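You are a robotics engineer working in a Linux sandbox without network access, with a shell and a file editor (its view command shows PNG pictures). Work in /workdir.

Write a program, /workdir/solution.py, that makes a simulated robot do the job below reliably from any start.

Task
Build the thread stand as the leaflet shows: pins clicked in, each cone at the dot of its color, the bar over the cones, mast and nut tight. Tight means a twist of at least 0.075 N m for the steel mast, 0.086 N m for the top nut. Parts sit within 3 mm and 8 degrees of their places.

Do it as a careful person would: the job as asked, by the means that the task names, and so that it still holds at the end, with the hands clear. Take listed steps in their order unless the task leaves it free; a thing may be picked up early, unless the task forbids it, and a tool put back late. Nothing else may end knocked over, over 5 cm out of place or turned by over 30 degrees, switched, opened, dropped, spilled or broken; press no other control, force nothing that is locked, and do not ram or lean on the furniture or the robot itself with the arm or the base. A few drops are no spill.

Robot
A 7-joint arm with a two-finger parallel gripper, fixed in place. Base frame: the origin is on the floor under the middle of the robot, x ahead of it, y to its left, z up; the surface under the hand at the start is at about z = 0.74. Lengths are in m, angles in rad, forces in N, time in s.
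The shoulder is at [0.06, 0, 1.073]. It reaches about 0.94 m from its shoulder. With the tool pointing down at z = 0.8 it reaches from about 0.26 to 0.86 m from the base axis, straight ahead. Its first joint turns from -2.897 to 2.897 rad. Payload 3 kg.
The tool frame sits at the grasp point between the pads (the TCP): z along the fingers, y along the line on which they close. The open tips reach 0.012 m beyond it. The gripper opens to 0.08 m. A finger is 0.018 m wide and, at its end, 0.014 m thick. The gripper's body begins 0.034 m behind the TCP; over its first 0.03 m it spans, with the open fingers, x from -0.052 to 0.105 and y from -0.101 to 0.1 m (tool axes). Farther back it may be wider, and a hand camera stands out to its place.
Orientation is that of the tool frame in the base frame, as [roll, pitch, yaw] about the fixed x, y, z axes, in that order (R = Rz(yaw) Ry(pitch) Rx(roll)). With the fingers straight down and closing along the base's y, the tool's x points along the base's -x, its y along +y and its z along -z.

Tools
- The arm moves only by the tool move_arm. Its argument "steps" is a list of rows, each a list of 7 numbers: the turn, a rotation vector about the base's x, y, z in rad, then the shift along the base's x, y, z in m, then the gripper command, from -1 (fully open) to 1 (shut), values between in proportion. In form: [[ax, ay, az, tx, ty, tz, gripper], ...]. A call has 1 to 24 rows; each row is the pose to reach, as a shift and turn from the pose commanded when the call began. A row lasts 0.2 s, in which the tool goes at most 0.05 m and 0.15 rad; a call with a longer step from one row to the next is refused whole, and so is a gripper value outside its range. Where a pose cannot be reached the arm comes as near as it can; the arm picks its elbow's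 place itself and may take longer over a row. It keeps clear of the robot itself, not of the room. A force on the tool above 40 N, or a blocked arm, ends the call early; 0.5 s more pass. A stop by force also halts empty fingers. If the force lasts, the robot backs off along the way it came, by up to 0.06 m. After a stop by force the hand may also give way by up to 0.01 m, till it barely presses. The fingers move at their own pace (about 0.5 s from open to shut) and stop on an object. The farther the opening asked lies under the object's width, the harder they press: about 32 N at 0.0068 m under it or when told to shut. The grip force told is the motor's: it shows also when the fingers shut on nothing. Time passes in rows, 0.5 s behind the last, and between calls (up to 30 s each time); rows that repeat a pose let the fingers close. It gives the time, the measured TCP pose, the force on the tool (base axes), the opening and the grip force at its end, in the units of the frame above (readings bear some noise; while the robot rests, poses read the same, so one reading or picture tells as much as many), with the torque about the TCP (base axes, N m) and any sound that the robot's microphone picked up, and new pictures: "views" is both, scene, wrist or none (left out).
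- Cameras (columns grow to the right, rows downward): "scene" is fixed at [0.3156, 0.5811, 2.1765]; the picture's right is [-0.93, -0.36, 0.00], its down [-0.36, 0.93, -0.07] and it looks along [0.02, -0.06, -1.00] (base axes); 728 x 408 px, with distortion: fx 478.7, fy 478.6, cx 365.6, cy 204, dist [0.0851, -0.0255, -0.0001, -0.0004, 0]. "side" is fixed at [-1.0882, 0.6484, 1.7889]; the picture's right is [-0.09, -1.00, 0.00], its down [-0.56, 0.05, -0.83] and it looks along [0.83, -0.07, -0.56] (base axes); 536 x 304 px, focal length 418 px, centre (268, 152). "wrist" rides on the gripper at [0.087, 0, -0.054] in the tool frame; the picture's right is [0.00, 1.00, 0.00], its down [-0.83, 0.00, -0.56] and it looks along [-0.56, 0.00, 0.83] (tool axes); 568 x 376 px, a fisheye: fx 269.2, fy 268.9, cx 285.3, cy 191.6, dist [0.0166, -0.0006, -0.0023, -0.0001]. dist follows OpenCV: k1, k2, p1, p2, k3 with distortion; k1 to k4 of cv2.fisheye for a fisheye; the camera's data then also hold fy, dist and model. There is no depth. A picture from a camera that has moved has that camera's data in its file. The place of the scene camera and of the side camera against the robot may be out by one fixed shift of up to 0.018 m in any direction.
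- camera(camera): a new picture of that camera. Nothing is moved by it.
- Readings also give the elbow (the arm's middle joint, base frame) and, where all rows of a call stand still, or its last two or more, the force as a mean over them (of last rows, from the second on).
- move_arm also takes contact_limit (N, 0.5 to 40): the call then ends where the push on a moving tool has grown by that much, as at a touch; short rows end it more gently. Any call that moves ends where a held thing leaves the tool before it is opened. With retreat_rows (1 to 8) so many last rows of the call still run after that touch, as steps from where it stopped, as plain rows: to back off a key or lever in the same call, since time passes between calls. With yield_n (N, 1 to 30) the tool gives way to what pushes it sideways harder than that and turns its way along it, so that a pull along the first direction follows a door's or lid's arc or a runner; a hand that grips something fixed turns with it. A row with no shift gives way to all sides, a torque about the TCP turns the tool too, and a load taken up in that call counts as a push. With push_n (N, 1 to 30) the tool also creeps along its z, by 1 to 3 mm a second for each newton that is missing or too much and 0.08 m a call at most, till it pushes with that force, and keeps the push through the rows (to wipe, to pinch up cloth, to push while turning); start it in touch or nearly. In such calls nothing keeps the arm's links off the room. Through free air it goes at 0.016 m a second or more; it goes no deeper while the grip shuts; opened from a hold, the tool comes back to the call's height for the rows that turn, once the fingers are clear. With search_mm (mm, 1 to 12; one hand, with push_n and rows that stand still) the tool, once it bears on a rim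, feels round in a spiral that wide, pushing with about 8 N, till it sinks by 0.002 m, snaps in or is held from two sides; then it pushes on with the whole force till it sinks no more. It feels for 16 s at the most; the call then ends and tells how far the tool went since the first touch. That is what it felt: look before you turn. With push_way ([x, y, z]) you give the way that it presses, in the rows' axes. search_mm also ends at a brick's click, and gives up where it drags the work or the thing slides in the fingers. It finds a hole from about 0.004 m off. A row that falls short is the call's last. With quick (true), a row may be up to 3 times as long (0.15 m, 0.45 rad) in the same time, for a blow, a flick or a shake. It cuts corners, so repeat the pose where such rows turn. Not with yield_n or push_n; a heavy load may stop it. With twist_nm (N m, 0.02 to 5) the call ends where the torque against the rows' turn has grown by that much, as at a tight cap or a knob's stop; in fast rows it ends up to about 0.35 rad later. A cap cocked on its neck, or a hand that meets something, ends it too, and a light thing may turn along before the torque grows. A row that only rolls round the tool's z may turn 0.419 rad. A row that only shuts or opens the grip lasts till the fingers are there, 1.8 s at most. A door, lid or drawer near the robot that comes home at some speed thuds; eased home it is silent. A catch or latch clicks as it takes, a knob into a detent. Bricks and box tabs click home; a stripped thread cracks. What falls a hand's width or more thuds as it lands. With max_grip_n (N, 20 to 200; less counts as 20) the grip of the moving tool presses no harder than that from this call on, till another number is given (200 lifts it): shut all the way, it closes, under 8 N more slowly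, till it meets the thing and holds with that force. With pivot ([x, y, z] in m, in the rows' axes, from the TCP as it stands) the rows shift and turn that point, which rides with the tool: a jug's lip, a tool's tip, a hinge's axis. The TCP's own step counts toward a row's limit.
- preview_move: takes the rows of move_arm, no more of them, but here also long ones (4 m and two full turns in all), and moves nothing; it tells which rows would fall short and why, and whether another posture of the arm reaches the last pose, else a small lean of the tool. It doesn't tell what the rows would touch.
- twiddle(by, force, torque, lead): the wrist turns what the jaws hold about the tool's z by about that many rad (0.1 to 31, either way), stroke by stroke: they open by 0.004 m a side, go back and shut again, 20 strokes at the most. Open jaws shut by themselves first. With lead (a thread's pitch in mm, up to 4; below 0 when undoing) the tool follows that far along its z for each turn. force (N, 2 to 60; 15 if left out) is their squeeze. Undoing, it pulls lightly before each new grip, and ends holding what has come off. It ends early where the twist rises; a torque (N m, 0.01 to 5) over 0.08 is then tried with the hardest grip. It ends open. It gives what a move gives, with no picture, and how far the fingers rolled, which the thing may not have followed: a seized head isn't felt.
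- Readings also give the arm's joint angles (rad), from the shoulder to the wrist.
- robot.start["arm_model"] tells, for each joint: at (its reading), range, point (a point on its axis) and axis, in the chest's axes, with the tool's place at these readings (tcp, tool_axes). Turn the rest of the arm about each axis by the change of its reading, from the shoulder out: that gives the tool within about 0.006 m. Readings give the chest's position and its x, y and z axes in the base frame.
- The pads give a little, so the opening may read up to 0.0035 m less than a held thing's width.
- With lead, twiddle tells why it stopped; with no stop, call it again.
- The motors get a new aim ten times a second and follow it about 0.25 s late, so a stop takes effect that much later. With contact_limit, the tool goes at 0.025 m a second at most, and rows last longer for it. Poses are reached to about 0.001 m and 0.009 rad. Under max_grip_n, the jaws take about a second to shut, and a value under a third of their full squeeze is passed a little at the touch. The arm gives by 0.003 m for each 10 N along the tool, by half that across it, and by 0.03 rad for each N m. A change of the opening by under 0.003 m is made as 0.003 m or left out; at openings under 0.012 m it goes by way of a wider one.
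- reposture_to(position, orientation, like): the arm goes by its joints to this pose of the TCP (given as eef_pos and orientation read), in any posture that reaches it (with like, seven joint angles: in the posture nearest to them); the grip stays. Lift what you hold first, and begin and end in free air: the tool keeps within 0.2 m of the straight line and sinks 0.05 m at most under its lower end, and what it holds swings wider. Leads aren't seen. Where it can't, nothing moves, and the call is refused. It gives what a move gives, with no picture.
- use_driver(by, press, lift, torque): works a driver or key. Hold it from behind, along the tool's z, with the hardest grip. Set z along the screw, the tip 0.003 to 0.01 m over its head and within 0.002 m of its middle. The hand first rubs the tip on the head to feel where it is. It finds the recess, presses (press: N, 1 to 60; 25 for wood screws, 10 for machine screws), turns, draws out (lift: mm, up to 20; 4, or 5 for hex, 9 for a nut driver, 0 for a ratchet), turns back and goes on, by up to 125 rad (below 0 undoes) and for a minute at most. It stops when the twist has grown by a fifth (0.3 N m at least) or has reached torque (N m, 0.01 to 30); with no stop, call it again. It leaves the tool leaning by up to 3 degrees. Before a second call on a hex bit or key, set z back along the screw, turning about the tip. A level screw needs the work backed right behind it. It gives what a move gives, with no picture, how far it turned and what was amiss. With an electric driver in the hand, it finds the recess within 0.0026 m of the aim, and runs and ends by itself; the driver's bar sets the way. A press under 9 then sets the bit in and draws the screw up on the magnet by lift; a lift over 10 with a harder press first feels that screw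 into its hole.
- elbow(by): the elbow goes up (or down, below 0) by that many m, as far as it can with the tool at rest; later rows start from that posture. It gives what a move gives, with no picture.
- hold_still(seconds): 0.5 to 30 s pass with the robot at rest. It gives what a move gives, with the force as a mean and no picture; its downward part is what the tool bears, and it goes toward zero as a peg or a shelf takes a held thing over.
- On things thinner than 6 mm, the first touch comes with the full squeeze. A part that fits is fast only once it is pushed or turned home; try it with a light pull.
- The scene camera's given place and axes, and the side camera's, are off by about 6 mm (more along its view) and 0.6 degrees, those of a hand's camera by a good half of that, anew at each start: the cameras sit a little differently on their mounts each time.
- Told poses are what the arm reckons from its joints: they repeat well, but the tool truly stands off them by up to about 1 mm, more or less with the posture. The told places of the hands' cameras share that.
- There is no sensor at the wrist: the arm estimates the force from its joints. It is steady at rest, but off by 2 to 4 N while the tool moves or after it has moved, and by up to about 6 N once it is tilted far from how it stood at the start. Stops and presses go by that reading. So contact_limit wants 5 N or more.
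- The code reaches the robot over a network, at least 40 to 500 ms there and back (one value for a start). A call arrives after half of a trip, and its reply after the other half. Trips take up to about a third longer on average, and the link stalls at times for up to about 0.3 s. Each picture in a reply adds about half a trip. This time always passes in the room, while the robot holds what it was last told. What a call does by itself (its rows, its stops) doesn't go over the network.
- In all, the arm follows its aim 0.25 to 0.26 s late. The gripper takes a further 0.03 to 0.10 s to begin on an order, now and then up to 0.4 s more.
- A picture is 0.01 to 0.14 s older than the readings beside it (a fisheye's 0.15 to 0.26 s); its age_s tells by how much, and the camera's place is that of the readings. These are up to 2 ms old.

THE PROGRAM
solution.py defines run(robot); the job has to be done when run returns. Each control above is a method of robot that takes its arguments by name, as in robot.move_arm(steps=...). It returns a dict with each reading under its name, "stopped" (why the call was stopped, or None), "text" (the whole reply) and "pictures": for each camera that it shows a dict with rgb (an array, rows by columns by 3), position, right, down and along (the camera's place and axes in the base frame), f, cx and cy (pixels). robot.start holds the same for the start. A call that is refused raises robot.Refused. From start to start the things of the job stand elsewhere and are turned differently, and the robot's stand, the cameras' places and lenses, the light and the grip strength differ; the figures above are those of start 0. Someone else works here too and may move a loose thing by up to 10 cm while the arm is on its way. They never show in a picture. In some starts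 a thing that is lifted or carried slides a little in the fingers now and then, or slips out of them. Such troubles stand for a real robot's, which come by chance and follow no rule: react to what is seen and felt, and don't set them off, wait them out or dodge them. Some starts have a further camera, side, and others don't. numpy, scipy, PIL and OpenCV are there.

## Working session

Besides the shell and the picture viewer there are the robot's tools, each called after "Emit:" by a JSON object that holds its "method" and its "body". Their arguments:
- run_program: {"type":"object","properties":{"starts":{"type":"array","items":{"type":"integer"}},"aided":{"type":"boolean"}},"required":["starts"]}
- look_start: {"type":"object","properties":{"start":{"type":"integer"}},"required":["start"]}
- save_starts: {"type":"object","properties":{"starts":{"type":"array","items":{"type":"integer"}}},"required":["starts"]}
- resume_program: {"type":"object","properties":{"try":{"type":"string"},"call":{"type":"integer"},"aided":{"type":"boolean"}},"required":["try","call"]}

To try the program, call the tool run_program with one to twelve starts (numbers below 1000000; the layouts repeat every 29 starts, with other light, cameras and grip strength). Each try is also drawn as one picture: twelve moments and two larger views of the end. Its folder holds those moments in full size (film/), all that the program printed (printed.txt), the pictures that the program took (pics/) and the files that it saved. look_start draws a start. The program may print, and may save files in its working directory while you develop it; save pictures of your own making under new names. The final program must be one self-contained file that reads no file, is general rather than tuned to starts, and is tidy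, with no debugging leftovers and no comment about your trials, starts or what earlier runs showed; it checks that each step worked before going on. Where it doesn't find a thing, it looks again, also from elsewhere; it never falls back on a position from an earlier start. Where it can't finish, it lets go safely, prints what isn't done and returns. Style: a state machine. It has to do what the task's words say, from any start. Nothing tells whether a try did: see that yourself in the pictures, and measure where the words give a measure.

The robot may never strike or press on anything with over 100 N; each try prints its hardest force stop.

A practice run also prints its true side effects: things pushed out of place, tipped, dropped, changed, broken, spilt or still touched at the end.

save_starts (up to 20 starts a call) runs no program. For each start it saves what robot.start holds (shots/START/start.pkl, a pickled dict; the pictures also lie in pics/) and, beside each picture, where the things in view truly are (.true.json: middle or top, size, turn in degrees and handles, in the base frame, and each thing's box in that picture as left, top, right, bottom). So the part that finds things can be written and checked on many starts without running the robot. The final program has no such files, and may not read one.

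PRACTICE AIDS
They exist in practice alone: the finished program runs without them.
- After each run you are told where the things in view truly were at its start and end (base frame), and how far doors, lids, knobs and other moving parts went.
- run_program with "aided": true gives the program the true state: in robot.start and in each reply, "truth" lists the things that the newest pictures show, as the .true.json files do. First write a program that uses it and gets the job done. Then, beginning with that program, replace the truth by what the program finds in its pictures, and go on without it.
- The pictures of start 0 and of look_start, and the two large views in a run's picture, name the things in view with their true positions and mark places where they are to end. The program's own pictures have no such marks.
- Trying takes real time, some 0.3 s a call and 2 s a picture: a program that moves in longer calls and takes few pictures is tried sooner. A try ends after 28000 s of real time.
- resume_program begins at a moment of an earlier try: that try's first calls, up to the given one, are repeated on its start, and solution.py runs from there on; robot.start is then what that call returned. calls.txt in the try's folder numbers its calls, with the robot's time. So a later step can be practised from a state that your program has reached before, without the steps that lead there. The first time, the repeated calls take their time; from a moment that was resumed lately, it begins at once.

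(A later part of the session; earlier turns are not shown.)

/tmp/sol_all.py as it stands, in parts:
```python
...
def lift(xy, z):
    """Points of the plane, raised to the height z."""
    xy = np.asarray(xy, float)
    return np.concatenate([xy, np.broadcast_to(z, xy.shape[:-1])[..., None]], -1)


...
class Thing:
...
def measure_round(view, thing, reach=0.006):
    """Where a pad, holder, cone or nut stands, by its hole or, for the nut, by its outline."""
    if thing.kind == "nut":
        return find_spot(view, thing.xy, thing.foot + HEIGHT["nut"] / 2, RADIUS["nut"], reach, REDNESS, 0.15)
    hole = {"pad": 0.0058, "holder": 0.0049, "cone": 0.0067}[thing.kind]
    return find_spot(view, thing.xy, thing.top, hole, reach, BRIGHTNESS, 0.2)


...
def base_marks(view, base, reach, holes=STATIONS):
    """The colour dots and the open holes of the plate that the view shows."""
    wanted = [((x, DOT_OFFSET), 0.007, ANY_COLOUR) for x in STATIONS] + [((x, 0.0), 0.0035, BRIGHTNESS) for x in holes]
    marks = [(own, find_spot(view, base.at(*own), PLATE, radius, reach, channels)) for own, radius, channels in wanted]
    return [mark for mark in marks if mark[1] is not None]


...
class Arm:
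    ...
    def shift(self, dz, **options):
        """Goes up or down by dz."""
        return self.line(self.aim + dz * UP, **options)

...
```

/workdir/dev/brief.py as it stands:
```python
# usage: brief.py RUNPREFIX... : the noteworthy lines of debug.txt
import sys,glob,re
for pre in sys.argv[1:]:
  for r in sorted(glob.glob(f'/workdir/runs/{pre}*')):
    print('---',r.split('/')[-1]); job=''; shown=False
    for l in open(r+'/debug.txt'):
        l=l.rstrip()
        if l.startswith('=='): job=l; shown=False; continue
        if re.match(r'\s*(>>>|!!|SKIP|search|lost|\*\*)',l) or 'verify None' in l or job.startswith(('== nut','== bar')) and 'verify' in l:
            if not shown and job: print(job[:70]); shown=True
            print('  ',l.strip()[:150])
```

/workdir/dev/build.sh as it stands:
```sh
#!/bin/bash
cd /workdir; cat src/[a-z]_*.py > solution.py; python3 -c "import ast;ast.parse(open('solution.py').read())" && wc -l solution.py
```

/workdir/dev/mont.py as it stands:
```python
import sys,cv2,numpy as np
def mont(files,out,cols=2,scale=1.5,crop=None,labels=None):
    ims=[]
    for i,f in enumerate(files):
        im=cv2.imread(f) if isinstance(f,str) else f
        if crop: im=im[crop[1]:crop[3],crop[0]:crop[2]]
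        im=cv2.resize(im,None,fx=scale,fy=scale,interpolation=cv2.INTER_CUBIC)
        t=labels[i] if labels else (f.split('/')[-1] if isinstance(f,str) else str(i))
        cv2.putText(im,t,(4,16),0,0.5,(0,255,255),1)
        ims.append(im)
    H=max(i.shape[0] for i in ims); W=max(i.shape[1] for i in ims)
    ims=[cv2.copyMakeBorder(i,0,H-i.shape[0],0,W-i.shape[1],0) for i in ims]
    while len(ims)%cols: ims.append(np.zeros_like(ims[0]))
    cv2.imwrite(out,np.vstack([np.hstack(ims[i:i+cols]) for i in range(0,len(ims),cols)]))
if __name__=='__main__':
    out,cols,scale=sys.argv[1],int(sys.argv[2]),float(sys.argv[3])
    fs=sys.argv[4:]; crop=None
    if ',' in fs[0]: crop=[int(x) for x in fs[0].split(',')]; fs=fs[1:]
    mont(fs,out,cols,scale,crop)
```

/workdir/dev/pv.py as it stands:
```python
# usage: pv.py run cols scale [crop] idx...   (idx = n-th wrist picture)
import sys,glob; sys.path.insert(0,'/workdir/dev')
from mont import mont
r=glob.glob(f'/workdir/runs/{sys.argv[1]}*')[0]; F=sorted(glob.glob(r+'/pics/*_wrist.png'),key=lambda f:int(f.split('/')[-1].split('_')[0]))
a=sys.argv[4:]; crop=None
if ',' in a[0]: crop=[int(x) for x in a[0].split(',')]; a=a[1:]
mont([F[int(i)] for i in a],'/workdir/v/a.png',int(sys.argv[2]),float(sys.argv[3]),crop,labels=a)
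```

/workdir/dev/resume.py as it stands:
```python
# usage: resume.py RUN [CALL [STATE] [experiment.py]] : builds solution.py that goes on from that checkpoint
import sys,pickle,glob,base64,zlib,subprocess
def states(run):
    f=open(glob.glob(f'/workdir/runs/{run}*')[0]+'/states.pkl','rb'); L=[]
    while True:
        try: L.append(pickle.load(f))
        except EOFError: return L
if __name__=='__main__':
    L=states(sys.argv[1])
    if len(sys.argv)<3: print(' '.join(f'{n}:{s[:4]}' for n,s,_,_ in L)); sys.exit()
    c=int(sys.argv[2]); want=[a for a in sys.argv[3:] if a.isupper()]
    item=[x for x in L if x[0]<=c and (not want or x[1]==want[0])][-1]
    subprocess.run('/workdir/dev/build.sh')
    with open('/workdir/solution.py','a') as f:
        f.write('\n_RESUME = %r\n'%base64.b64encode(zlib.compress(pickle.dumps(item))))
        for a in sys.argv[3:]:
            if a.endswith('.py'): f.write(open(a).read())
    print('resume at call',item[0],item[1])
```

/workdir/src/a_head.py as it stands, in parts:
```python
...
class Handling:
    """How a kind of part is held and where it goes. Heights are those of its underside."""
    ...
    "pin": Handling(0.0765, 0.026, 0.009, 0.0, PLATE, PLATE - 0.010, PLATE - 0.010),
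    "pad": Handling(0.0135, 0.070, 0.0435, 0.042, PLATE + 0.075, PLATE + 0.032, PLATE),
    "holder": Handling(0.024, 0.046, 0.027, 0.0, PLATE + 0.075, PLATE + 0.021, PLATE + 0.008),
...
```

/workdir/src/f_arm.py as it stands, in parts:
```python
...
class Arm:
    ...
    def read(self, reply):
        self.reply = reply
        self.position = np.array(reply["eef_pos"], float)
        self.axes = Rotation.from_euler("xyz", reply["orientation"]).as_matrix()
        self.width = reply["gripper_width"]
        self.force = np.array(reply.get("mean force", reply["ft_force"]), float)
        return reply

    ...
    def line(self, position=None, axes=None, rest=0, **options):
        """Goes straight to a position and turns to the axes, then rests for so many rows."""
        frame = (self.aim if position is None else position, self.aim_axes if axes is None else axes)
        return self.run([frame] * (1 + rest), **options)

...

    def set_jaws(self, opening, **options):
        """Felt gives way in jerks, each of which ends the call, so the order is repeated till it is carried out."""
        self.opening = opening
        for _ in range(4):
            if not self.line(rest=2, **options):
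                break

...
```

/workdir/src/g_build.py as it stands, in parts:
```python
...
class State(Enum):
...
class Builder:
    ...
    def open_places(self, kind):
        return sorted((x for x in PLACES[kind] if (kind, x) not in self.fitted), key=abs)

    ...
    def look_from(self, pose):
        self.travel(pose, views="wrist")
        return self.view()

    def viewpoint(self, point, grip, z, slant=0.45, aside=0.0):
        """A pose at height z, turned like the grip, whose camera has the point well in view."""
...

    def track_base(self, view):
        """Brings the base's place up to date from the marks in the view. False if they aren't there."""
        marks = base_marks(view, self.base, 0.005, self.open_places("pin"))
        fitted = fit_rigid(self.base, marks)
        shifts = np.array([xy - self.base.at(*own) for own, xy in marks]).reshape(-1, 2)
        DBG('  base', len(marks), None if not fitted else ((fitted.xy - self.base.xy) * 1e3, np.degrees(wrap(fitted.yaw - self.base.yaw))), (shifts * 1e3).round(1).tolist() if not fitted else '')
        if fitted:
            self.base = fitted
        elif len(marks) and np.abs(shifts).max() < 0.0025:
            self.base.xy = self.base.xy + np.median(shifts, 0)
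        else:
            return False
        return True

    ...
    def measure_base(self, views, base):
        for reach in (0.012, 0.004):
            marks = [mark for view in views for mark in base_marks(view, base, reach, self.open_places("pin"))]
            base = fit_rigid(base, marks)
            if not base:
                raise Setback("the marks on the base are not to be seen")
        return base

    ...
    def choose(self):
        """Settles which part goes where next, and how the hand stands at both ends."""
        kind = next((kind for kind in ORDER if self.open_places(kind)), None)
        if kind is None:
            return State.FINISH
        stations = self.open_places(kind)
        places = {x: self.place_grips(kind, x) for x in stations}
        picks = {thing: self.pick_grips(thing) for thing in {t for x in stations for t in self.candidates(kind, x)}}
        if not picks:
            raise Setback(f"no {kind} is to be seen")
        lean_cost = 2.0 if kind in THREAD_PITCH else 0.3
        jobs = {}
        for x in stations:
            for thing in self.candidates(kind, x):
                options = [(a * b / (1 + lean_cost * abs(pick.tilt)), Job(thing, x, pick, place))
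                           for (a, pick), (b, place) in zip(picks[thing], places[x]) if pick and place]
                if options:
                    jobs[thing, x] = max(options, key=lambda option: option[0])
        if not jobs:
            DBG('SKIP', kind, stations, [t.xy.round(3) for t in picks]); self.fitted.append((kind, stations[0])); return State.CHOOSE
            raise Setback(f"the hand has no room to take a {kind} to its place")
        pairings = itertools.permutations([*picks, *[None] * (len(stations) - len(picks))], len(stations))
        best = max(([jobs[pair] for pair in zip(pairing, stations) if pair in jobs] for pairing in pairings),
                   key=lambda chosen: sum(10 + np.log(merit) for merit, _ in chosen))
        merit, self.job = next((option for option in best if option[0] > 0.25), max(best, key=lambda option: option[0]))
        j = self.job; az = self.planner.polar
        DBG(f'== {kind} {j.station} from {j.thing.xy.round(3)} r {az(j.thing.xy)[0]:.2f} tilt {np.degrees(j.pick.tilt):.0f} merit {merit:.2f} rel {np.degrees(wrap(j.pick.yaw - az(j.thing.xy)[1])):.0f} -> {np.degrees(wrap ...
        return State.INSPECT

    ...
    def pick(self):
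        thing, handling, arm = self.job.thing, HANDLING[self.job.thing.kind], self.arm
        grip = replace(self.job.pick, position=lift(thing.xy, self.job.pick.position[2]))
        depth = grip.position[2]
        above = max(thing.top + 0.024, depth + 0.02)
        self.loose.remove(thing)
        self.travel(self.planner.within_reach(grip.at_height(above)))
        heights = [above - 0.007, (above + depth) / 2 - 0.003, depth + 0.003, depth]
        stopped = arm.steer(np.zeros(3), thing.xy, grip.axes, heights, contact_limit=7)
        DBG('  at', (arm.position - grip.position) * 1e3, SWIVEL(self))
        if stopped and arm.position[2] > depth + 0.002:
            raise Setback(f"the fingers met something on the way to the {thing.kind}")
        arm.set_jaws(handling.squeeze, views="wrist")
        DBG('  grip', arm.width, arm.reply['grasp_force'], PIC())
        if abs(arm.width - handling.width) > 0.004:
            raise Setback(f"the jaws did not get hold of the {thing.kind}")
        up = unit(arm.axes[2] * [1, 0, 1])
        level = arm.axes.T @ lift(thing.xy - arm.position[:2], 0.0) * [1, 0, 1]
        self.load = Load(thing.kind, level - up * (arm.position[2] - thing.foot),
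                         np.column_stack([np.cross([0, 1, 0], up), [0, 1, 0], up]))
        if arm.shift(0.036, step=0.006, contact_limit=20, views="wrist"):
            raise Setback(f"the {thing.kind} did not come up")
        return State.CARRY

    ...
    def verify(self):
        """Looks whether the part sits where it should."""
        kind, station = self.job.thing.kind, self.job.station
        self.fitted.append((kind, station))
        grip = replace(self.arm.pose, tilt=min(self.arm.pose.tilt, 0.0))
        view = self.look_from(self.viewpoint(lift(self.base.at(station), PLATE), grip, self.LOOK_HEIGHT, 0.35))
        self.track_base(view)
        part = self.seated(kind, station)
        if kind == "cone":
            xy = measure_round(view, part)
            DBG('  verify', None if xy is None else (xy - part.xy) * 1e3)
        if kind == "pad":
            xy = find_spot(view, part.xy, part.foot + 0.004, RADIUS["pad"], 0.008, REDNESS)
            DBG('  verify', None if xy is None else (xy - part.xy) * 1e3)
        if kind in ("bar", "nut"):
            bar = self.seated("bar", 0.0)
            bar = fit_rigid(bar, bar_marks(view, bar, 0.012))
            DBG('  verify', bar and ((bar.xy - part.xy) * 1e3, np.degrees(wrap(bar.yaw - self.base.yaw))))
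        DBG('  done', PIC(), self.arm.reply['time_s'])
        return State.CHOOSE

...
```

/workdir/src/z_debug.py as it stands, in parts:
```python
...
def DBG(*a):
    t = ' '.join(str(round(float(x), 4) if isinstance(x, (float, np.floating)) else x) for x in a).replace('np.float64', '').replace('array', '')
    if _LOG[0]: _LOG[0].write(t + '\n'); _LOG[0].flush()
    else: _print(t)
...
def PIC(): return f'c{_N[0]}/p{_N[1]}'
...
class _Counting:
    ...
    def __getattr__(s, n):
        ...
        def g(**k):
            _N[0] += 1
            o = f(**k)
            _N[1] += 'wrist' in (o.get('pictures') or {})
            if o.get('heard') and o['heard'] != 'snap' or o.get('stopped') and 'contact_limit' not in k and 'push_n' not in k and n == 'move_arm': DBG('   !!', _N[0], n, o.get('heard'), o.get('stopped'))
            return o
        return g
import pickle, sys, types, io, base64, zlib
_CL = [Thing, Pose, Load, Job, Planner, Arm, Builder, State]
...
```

```bash
cd /workdir; python3 - <<'E'
s=open('src/a_head.py').read()
s=s.replace('Handling(0.0135, 0.070, 0.0435, 0.042,','Handling(0.0135, 0.070, 0.048, 0.048,')
open('src/a_head.py','w').write(s)
s=open('src/g_build.py').read()
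s=s.replace('''        arm.set_jaws(handling.squeeze, views="wrist")
''','''        arm.set_jaws(handling.squeeze)
        arm.set_jaws(handling.squeeze, rest=12 if thing.kind == "pad" else 0, views="wrist")
''')
open('src/g_build.py','w').write(s)
s=open('src/f_arm.py').read()
s=s.replace('def set_jaws(self, opening, **options)','def set_jaws(self, opening, rest=2, **options)').replace('if not self.line(rest=2, **options):','if not self.line(rest=rest, **options):')
open('src/f_arm.py','w').write(s)
E
python3 dev/resume.py 015_start12 163 CHOOSE
```

```text
1399 solution.py
resume at call 158 CHOOSE
```

Emit:
{"method": "resume_program", "body": {"try": "015_start12", "call": 158}}

```text
start 12: the program ran to its end; ended at 1194 s after 318 calls; force stops 0; side effects: ts bar is still touched; picture: runs/017_start12/film.png
truly, at the start (base frame, m): thread stand base middle [0.412, 0.396, 0.754], turned -37.0 degrees; felt pad middle [0.137, 0.468, 0.744], turned 64.0 degrees; cone holder middle [0.509, 0.471, 0.756], turned -90.0 degrees; yellow thread cone middle [0.758, 0.077, 0.796], turned -159.0 degrees; felt pad middle [0.041, 0.707, 0.744], turned -172.0 degrees; cone holder middle [0.612, 0.383, 0.756], turned 3.0 degrees; green thread cone middle [0.585, 0.254, 0.796], turned 6.0 degrees; felt pad middle [0.074, 0.586, 0.744], turned -53.0 degrees; cone holder middle [0.299, 0.597, 0.756], turned 111.0 degrees; red thread cone middle [0.523, 0.187, 0.796], turned -123.0 degrees; felt pad middle [0.208, 0.547, 0.744], turned -133.0 degrees; cone holder middle [0.459, 0.564, 0.756], turned -15.0 degrees; blue thread cone middle [0.743, 0.355, 0.796], turned -117.0 degrees; thread guide bar middle [0.282, 0.308, 0.745], turned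 -52.0 degrees; spool pin middle [0.409, 0.625, 0.788], turned -50.0 degrees; spool pin middle [0.382, 0.657, 0.788], turned -50.0 degrees
truly, at the end (base frame, m): thread stand base middle [0.411, 0.396, 0.754], turned -37.0 degrees; felt pad middle [0.512, 0.32, 0.758], turned -114.0 degrees; cone holder middle [0.512, 0.321, 0.778], turned -167.0 degrees; yellow thread cone middle [0.311, 0.47, 0.818], turned -86.0 degrees; felt pad middle [0.455, 0.363, 0.758], turned 137.0 degrees; cone holder middle [0.311, 0.471, 0.778], turned 67.0 degrees; green thread cone middle [0.368, 0.428, 0.818], turned 59.0 degrees; felt pad middle [0.311, 0.471, 0.758], turned -61.0 degrees; cone holder middle [0.455, 0.363, 0.778], turned 154.0 degrees; red thread cone middle [0.455, 0.363, 0.818], turned -170.0 degrees; felt pad middle [0.367, 0.428, 0.758], turned -110.0 degrees; cone holder middle [0.368, 0.429, 0.778], turned -2.0 degrees; blue thread cone middle [0.511, 0.32, 0.818], turned -54.0 degrees; thread guide bar middle [0.266, 0.372, 1.11], turned 61.0 degrees; spool pin middle [0.455, 0.363, 0.789], turned -22.0 degrees; spool pin middle [0.367, 0.428, 0.787], turned -43.0 degrees
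inspect: the pad is no longer where it was
carry: the base is no longer where it was
Not done: 1 x bar, 1 x nut
```

```bash
cd /workdir; r=$(ls -d runs/017*); echo $r; grep -v 'base\|arrive' $r/debug.txt | cut -c1-100 | tr -s ' ' | tr '\n' ';' | sed 's/==/\n==/g'
```

```text
runs/017_start12

== pad -0.055 from [0.21 0.55] r 0.57 tilt -4 merit 0.63 rel 5 -> 49; seen [-0.15 0.48]; at [ 0.05 -0.29 -0.6 ] swivel -8; !! 167 move_arm None stopped in row 3: the held thing left the tool; the commanded pose is now th; grip 0.0493 3.6 c169/p3; over [-0.52 0.22 2.8 ] swivel -3; lowered [-0.52 -0.08 -0.3 ] False; verify [-0.63 0.08]; done c181/p7 516.0;
== pad 0.055 from [0.04 0.71] r 0.71 tilt 4 merit 0.57 rel 18 -> 61;>>> c184/p9 inspect: the pad is no longer where it was;
== pad 0.055 from [-0.02 0.71] r 0.71 tilt 4 merit 0.58 rel 23 -> 61; seen [-0.47 0.22]; at [ 0.82 -0.26 0.1 ] swivel -8; grip 0.0491 3.1 c213/p28; over [-0.03 0.01 2.3 ] swivel 3; lowered [-0.23 0.71 -0.1 ] False; verify [-0.44 0.99]; done c226/p32 647.0;
== pad -0.125 from [0.07 0.59] r 0.59 tilt 0 merit 0.95 rel 21 -> 41; seen [0.03 0.38]; at [-0.09 -0.02 -0.2 ] swivel -11; grip 0.049 2.0 c236/p35; over [0.07 0.1 3.2 ] swivel -3; lowered [ 0.4 -0.39 0.1 ] False; verify [-0.19 1.05]; done c249/p39 698.7;
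== pad 0.125 from [0.14 0.47] r 0.47 tilt -20 merit 0.73 rel 19 -> -112; seen [ 0.11 -0.31]; at [-0.09 -0.03 0.25] swivel -9; grip 0.049 3.4 c259/p42; over [-0.15 0.64 2.3 ] swivel 1; lowered [ 0.25 0.34 -0. ] False; verify [ 0.24 -0.6 ]; done c272/p46 751.5;
== holder -0.055 from [0.46 0.56] r 0.69 tilt -4 merit 0.56 rel 35 -> 49; seen [-0.02 0.57]; at [ 0.34 -0.64 -0.2 ] swivel -8; grip 0.0269 30.2 c283/p49; over [-0.53 0.13 2.51] swivel -4; lowered [ 0.07 -0.77 -0.19] False; done c295/p53 804.6;
== holder 0.055 from [0.3 0.6] r 0.64 tilt 4 merit 0.57 rel -8 -> 61; seen [0.47 0.73]; at [-0.01 0.03 -0.7 ] swivel -10; grip 0.0274 30.2 c305/p56; over [-0. 0.89 2.6 ] swivel -4; lowered [ 0.1 0.79 -0.3 ] False; done c318/p60 854.3;
== holder -0.125 from [0.61 0.38] r 0.67 tilt -12 merit 0.79 rel 5 -> 41; seen [0.09 0.28]; at [ 0.23 -0.31 0. ] swivel -4; grip 0.0274 29.8 c328/p63; over [-0.76 -0.62 2.7 ] swivel -7; lowered [-0.26 -0.72 0.3 ] False; done c341/p67 903.6;
== holder 0.125 from [0.51 0.47] r 0.65 tilt -20 merit 0.68 rel -46 -> -112; seen [ 0.18 -0.09]; at [-0.58 0.61 0.7 ] swivel -5; grip 0.0274 29.8 c351/p70; over [-0.32 -0.21 2.4 ] swivel -0; lowered [-0.52 -0.11 0.6 ] False; done c364/p74 953.1;
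== cone -0.055 from [0.58 0.25] r 0.58 tilt -16 merit 0.79 rel 14 -> 39; seen [-0.01 0.27]; at [0.09 0.11 0. ] swivel -0; grip 0.0392 29.4 c374/p77; over [ 0.27 -0.05 2.7 ] swivel -4; lowered [ 0.37 -0.25 -0.4 ] True; verify [ 0.37 -1.04]; done c388/p81 1005.8;
== cone 0.055 from [0.52 0.19] r 0.50 tilt -16 merit 0.78 rel 38 -> -29; seen [ 0.19 -0. ]; at [ 0.09 -0.07 -0.1 ] swivel 0; grip 0.0392 30.3 c398/p84; over [-0.06 -0.17 2.7 ] swivel -2; lowered [-0.46 0.23 0.1 ] True; verify [-0.24 -0.05]; done c411/p88 1054.2;
== cone -0.125 from [0.76 0.08] r 0.70 tilt 0 merit 0.93 rel 24 -> 41; seen [-0.22 0.24]; at [-0.25 0.11 0.4 ] swivel 3; grip 0.0386 30.3 c421/p91; over [-0.55 -0.41 3.2 ] swivel -4; lowered [-0.64 -0.08 -0.2 ] True; verify [-0.35 0.1 ]; done c436/p95 1108.0;
== cone 0.125 from [0.74 0.35] r 0.77 tilt 4 merit 0.90 rel 13 -> 68; seen [0.26 0.38]; at [ 0.39 -0.75 -0.3 ] swivel -0; grip 0.039 29.4 c446/p98; over [0.01 0.27 2.8 ] swivel -3; lowered [ 0.41 -0.13 -0.3 ] True; verify [-0.19 -0.39]; done c460/p102 1156.0;
== bar 0.0 from [0.28 0.31] r 0.38 tilt -25 merit 0.77 rel -106 -> 95; seen [ 2.09 -0.25]; at [-0.38 0.33 0.32] swivel -12; grip 0.0176 30.4 c470/p104;>>> c476/p108 Not done: 1 x bar, 1 x nut;
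```

```bash
cd /workdir; ls runs/017_start12/pics | head -3; python3 dev/pv.py 017_start12 3 0.9 101 102 103 104 105 106; grep -n 'base' runs/017_start12/debug.txt | tail -14 | cut -c1-100
```

```text
190_wrist.json
190_wrist.png
191_wrist.json
101:  base 4 (([0.31, 0.11]), (-0.008939235541348225)) 
103:  base 4 (([-0.34,  0.11]), (0.024160606450340415)) 
106:  base 4 (([0.13, 0.21]), (-0.01058960461050657)) 
113:  base 3 (([-0.11, -0.28]), (-0.020955046887669835)) 
115:  base 4 (([-0.01,  0.03]), (0.0008686939603122479)) 
118:  base 4 (([0.21, 0.17]), (0.014918407039047975)) 
125:  base 2 None [[-0.3, -0.1], [-0.3, 0.0]]
127:  base 2 None [[0.1, 0.2], [0.1, 0.2]]
130:  base 2 None [[-0.1, -0.3], [-0.1, -0.3]]
137:  base 4 (([-0.28,  0.05]), (0.07127681544913574)) 
139:  base 4 (([-0.02,  0.13]), (-0.03427910554499909)) 
142:  base 4 (([ 0.18, -0.37]), (0.005337812437207467)) 
149:  base 0 None []
150:>>> c474/p106 carry: the base is no longer where it was
```

View /workdir/v/a.png

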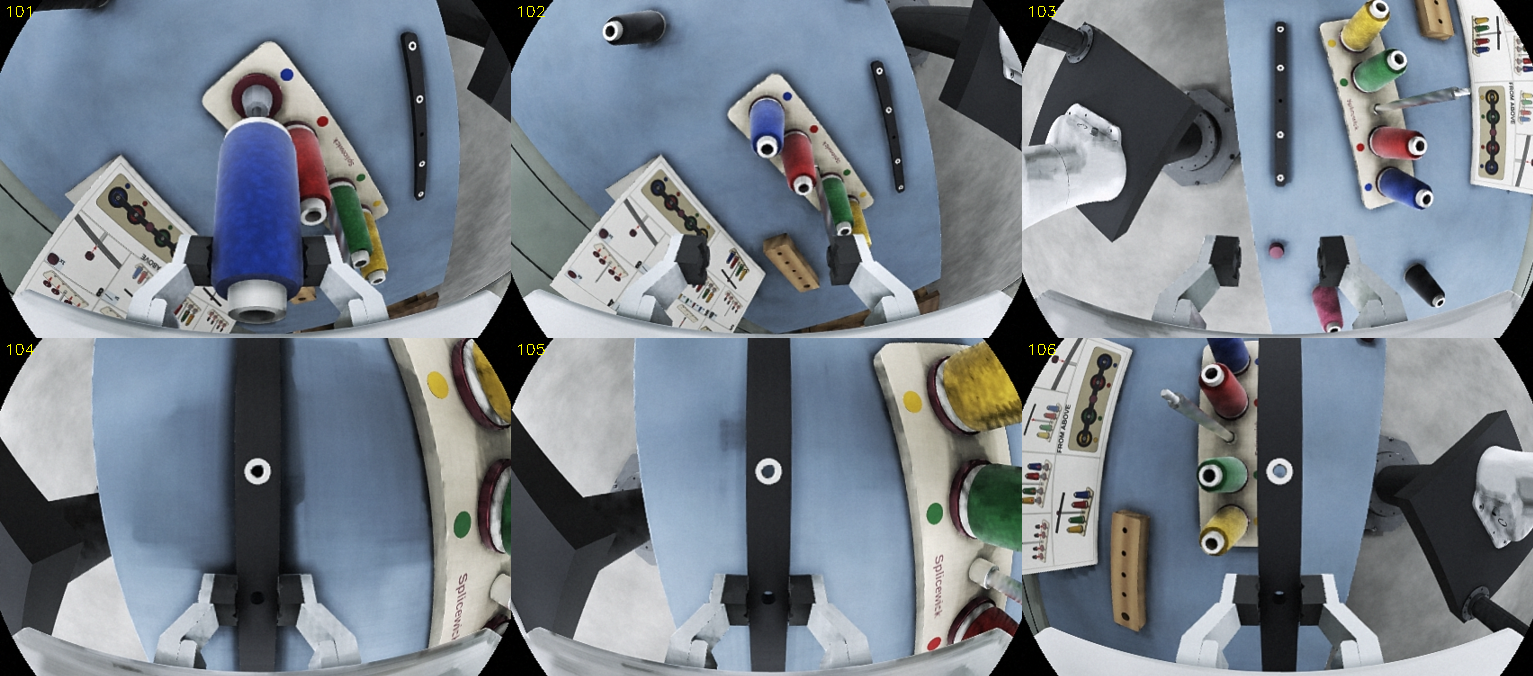

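```bash
cd /workdir; python3 - <<'E'
s=open('src/z_debug.py').read()
s=s.replace('''            return o
        return g
''','''            for t in o.get('truth') or []:
                if t['name'] in ('spool pin',):
                    key = (round(t['centre'][0] / 0.02), round(t['centre'][1] / 0.02)); val = (t['centre'][2], round(t['tilt']))
                    if _TR.get(key) != val: _TR[key] = val; DBG('   **', PIC(), t['name'], t['centre'], t['tilt'], t.get('foot_top_z'))
            return o
        return g
_TR = {}
''')
open('src/z_debug.py','w').write(s)
s=open('src/g_build.py').read()
s=s.replace('''        marks = base_marks(view, self.base, 0.005, self.open_places("pin"))
''','''        marks = self.marks(view, self.base, 0.005)
''')
s=s.replace('''    def track_base(self, view):''','''    def marks(self, view, base, reach):
        """Dots and open holes of the plate; where they are few, also the tops of the cones on it."""
        marks = base_marks(view, base, reach, self.open_places("pin"))
        if len(marks) < 3:
            tops = [((x, 0.0), measure_round(view, Thing("cone", base.at(x), foot=HANDLING["cone"].seat), reach))
                    for x in STATIONS if ("cone", x) in self.fitted]
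            marks += [mark for mark in tops if mark[1] is not None]
        return marks

    def track_base(self, view):''')
s=s.replace('''for mark in base_marks(view, base, reach, self.open_places("pin"))]''','''for mark in self.marks(view, base, reach)]''')
open('src/g_build.py','w').write(s)
E
python3 dev/resume.py 015_start12 163 CHOOSE
```

```text
1413 solution.py
resume at call 158 CHOOSE
```

Emit:
{"method": "resume_program", "body": {"try": "015_start12", "call": 158, "aided": true}}

```text
start 12: the program ran to its end; ended at 1422 s after 360 calls; force stops 0; side effects: none; picture: runs/018_start12/film.png
truly, at the start (base frame, m): thread stand base middle [0.412, 0.396, 0.754], turned -37.0 degrees; felt pad middle [0.137, 0.468, 0.744], turned 64.0 degrees; cone holder middle [0.509, 0.471, 0.756], turned -90.0 degrees; yellow thread cone middle [0.758, 0.077, 0.796], turned -159.0 degrees; felt pad middle [0.041, 0.707, 0.744], turned -172.0 degrees; cone holder middle [0.612, 0.383, 0.756], turned 3.0 degrees; green thread cone middle [0.585, 0.254, 0.796], turned 6.0 degrees; felt pad middle [0.074, 0.586, 0.744], turned -53.0 degrees; cone holder middle [0.299, 0.597, 0.756], turned 111.0 degrees; red thread cone middle [0.523, 0.187, 0.796], turned -123.0 degrees; felt pad middle [0.208, 0.547, 0.744], turned -133.0 degrees; cone holder middle [0.459, 0.564, 0.756], turned -15.0 degrees; blue thread cone middle [0.743, 0.355, 0.796], turned -117.0 degrees; thread guide bar middle [0.282, 0.308, 0.745], turned -52.0 degrees; spool pin middle [0.409, 0.625, 0.788], turned -50.0 degrees; spool pin middle [0.382, 0.657, 0.788], turned -50.0 degrees
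truly, at the end (base frame, m): thread stand base middle [0.411, 0.396, 0.754], turned -37.0 degrees; felt pad middle [0.511, 0.321, 0.758], turned -115.0 degrees; yellow thread cone middle [0.31, 0.47, 0.818], turned -86.0 degrees; felt pad middle [0.455, 0.363, 0.758], turned 171.0 degrees; cone holder middle [0.311, 0.47, 0.778], turned 66.0 degrees; green thread cone middle [0.367, 0.429, 0.818], turned 59.0 degrees; felt pad middle [0.311, 0.471, 0.758], turned -61.0 degrees; red thread cone middle [0.455, 0.362, 0.818], turned -170.0 degrees; felt pad middle [0.367, 0.429, 0.758], turned -110.0 degrees; blue thread cone middle [0.511, 0.32, 0.818], turned -53.0 degrees; thread guide bar middle [0.412, 0.395, 0.964], turned 144.0 degrees; spool pin middle [0.367, 0.429, 0.787], turned -43.0 degrees; spool pin middle [0.311, 0.471, 0.787], turned -68.0 degrees; steel mast middle [0.411, 0.396, 0.866], turned -56.0 degrees; top nut middle [0.411, 0.396, 0.978], turned -47.0 degrees; pink thread cone middle [0.573, 0.078, 0.796], turned -45.0 degrees
inspect: the pad is no longer where it was
The stand is built.
```

```bash
cd /workdir; r=$(ls -d runs/018*); grep -n '\*\*\|==' $r/debug.txt | cut -c1-90; grep -A40 '== bar' $r/debug.txt | cut -c1-100 | tr -s ' ' | tr '\n' ';' | sed 's/==/\n==/g'
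```

```text
1:== pad -0.055 from [0.21 0.55] r 0.57 tilt -4 merit 0.63 rel 5 -> 49
2:   ** c159/p1 spool pin [0.455, 0.363, 0.787] 0 [0.744, 0.829]
3:   ** c159/p1 spool pin [0.367, 0.429, 0.787] 1 [0.744, 0.829]
15:== pad 0.055 from [0.04 0.71] r 0.71 tilt 4 merit 0.57 rel 18 -> 61
18:== pad 0.055 from [-0.02  0.7 ] r 0.71 tilt 4 merit 0.58 rel 23 -> 61
26:   ** c223/p31 spool pin [0.455, 0.363, 0.787] 1 [0.744, 0.829]
31:== pad -0.125 from [0.07 0.59] r 0.59 tilt 0 merit 0.95 rel 21 -> 41
43:== pad 0.125 from [0.14 0.47] r 0.47 tilt -20 merit 0.72 rel 19 -> -112
51:   ** c269/p45 spool pin [0.455, 0.363, 0.787] 0 [0.744, 0.829]
56:== holder -0.055 from [0.46 0.56] r 0.69 tilt -4 merit 0.53 rel 35 -> 49
65:   ** c293/p52 spool pin [0.367, 0.428, 0.787] 2 [0.744, 0.829]
68:== holder 0.055 from [0.3 0.6] r 0.64 tilt 4 merit 0.56 rel -8 -> 61
76:   ** c315/p59 spool pin [0.455, 0.363, 0.787] 1 [0.744, 0.829]
80:== holder -0.125 from [0.61 0.38] r 0.67 tilt -12 merit 0.79 rel 5 -> 41
88:   ** c338/p66 spool pin [0.367, 0.428, 0.787] 1 [0.744, 0.829]
92:== holder 0.125 from [0.51 0.47] r 0.65 tilt -20 merit 0.68 rel -46 -> -112
103:== cone -0.055 from [0.58 0.25] r 0.58 tilt -16 merit 0.79 rel 14 -> 39
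115:== cone 0.055 from [0.52 0.19] r 0.50 tilt -16 merit 0.78 rel 38 -> -29
124:   ** c411/p87 spool pin [0.455, 0.363, 0.787] 0 [0.744, 0.829]
128:== cone -0.125 from [0.76 0.08] r 0.70 tilt 0 merit 0.93 rel 24 -> 41
140:== cone 0.125 from [0.74 0.35] r 0.77 tilt 4 merit 0.90 rel 13 -> 68
152:== bar 0.0 from [0.28 0.31] r 0.38 tilt -25 merit 0.76 rel -106 -> 95
164:== nut 0.0 from [0.44 0.1 ] r 0.39 tilt -12 merit 0.68 rel -25 -> 25
174:   ** c513/p114 spool pin [0.367, 0.428, 0.787] 0 [0.744, 0.829]
181:   ** c518/p116 spool pin [0.311, 0.471, 0.787] 0 [0.744, 0.829]

== bar 0.0 from [0.28 0.31] r 0.38 tilt -25 merit 0.76 rel -106 -> 95; seen [-0.81 -2.29]; at [-0.07 0.47 0.22] swivel -14; grip 0.0176 29.9 c471/p104; base 3 (([-0.43, -0.02]), (0.10024794150365289)) ; arrive c475/p106 0.0176; base 3 None [[0.5, -0.4], [0.2, -0.6], [-0.5, -1.5]]; over [-0.15 -0.13 2.9 ] swivel -1; lowered [0.25 0.17 0. ] True; base 4 (([0.59, 0.49]), (-0.1453506788444373)) ; verify None; done c485/p108 1211.1;
== nut 0.0 from [0.44 0.1 ] r 0.39 tilt -12 merit 0.68 rel -25 -> 25; seen [ 1.4 -0.02]; at [ 0.28 -0.2 0.3 ] swivel -3; grip 0.0266 30.1 c496/p111; base 4 (([-0.14, -0.08]), (-0.007526063430069739)) ; arrive c499/p113 0.0266; base 4 (([-0.18, -0.04]), (0.06082279378445608)) ; over [-0.83 0.2 1.8 ] swivel -4; lowered [0.6 0.79 6.3 ] True; quarter 5.8003 None; ** c513/p114 spool pin [0.367, 0.428, 0.787] 0 [0.744, 0.829]; twiddle 1.2003 16.232 None None; twiddle -0.0997 15.708 None None; twiddle -0.9997 4.102 None the twist at the wrist rose to the torque asked for; base 4 (([-0.02, -0.12]), (-0.07098177137578641)) ; verify None; done c517/p115 1416.8; ** c518/p116 spool pin [0.311, 0.471, 0.787] 0 [0.744, 0.829];>>> c518/p116 The stand is built.;
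```

```bash
cd /workdir; ls runs | tail -4; python3 dev/pv.py 018_start12 3 0.9 107 108 113 114 115 116
```

```text
015_start9
016_start0
017_start12
018_start12
```

View /workdir/v/a.png

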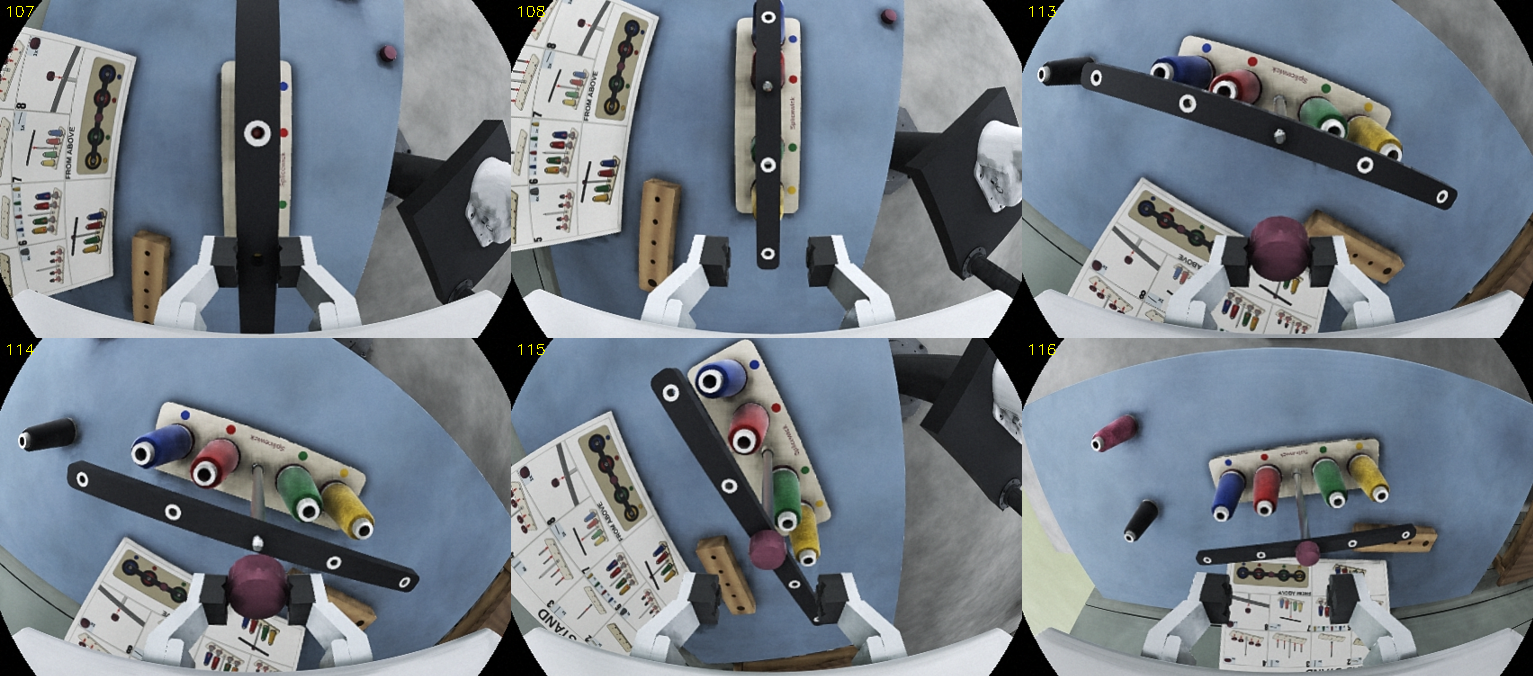

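```bash
cd /workdir; python3 - <<'E'
s=open('src/g_build.py').read()
s=s.replace('''            DBG('SKIP', kind, stations, [t.xy.round(3) for t in picks]); self.fitted.append((kind, stations[0])); return State.CHOOSE
''','')
s=s.replace('''        view = self.look_from(self.viewpoint(lift(self.base.at(station), PLATE), grip, self.LOOK_HEIGHT, 0.35))
''','''        if kind in ("bar", "nut"):
            view = self.look_from(self.viewpoint(lift(self.base.xy, 0.93), grip, 1.13, 0.35))
        else:
            view = self.look_from(self.viewpoint(lift(self.base.at(station), PLATE), grip, self.LOOK_HEIGHT, 0.35))
''')
open('src/g_build.py','w').write(s)
open('src/zz_skip.py','w').write('')
s=open('src/z_debug.py').read()
s+='''
_FAILS = {}
def _recover(self):
    if not self.dots: return State.FINISH
    kind = next(k for k in ORDER if self.open_places(k)); key = (kind, len(self.open_places(kind)))
    _FAILS[key] = _FAILS.get(key, 0) + 1
    if self.load and (self.arm.width < 0.003 or self.arm.reply["grasp_force"] < 0.8):
        self.load = None
        self.arm.line(views="both"); DBG('  lost', PIC())
    if self.load:
        self.arm.shift(0.03, views="wrist"); DBG('  ** still held', PIC(), self.arm.width)
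        return State.CARRY if _FAILS[key] < 3 else State.FINISH
    if self.setbacks > 14: return State.FINISH
    if _FAILS[key] >= 2 or self.job is None:
        x = self.open_places(kind)[-1] if not self.job or (kind, self.job.station) in self.fitted else self.job.station
        DBG('SKIP', kind, x); self.fitted.append((kind, x)); self.job = None
        return State.CHOOSE
    self.arm.shift(0.03); self.arm.set_jaws(0.06)
    return State.SURVEY
Builder.recover = _recover
'''
open('src/z_debug.py','w').write(s)
s=open('src/g_build.py').read()
s=s.replace('''        stations = self.open_places(kind)
        places =''','''        self.job = None
        stations = self.open_places(kind)
        places =''')
open('src/g_build.py','w').write(s)
E
rm src/zz_skip.py; dev/build.sh
```

```text
1436 solution.py
```

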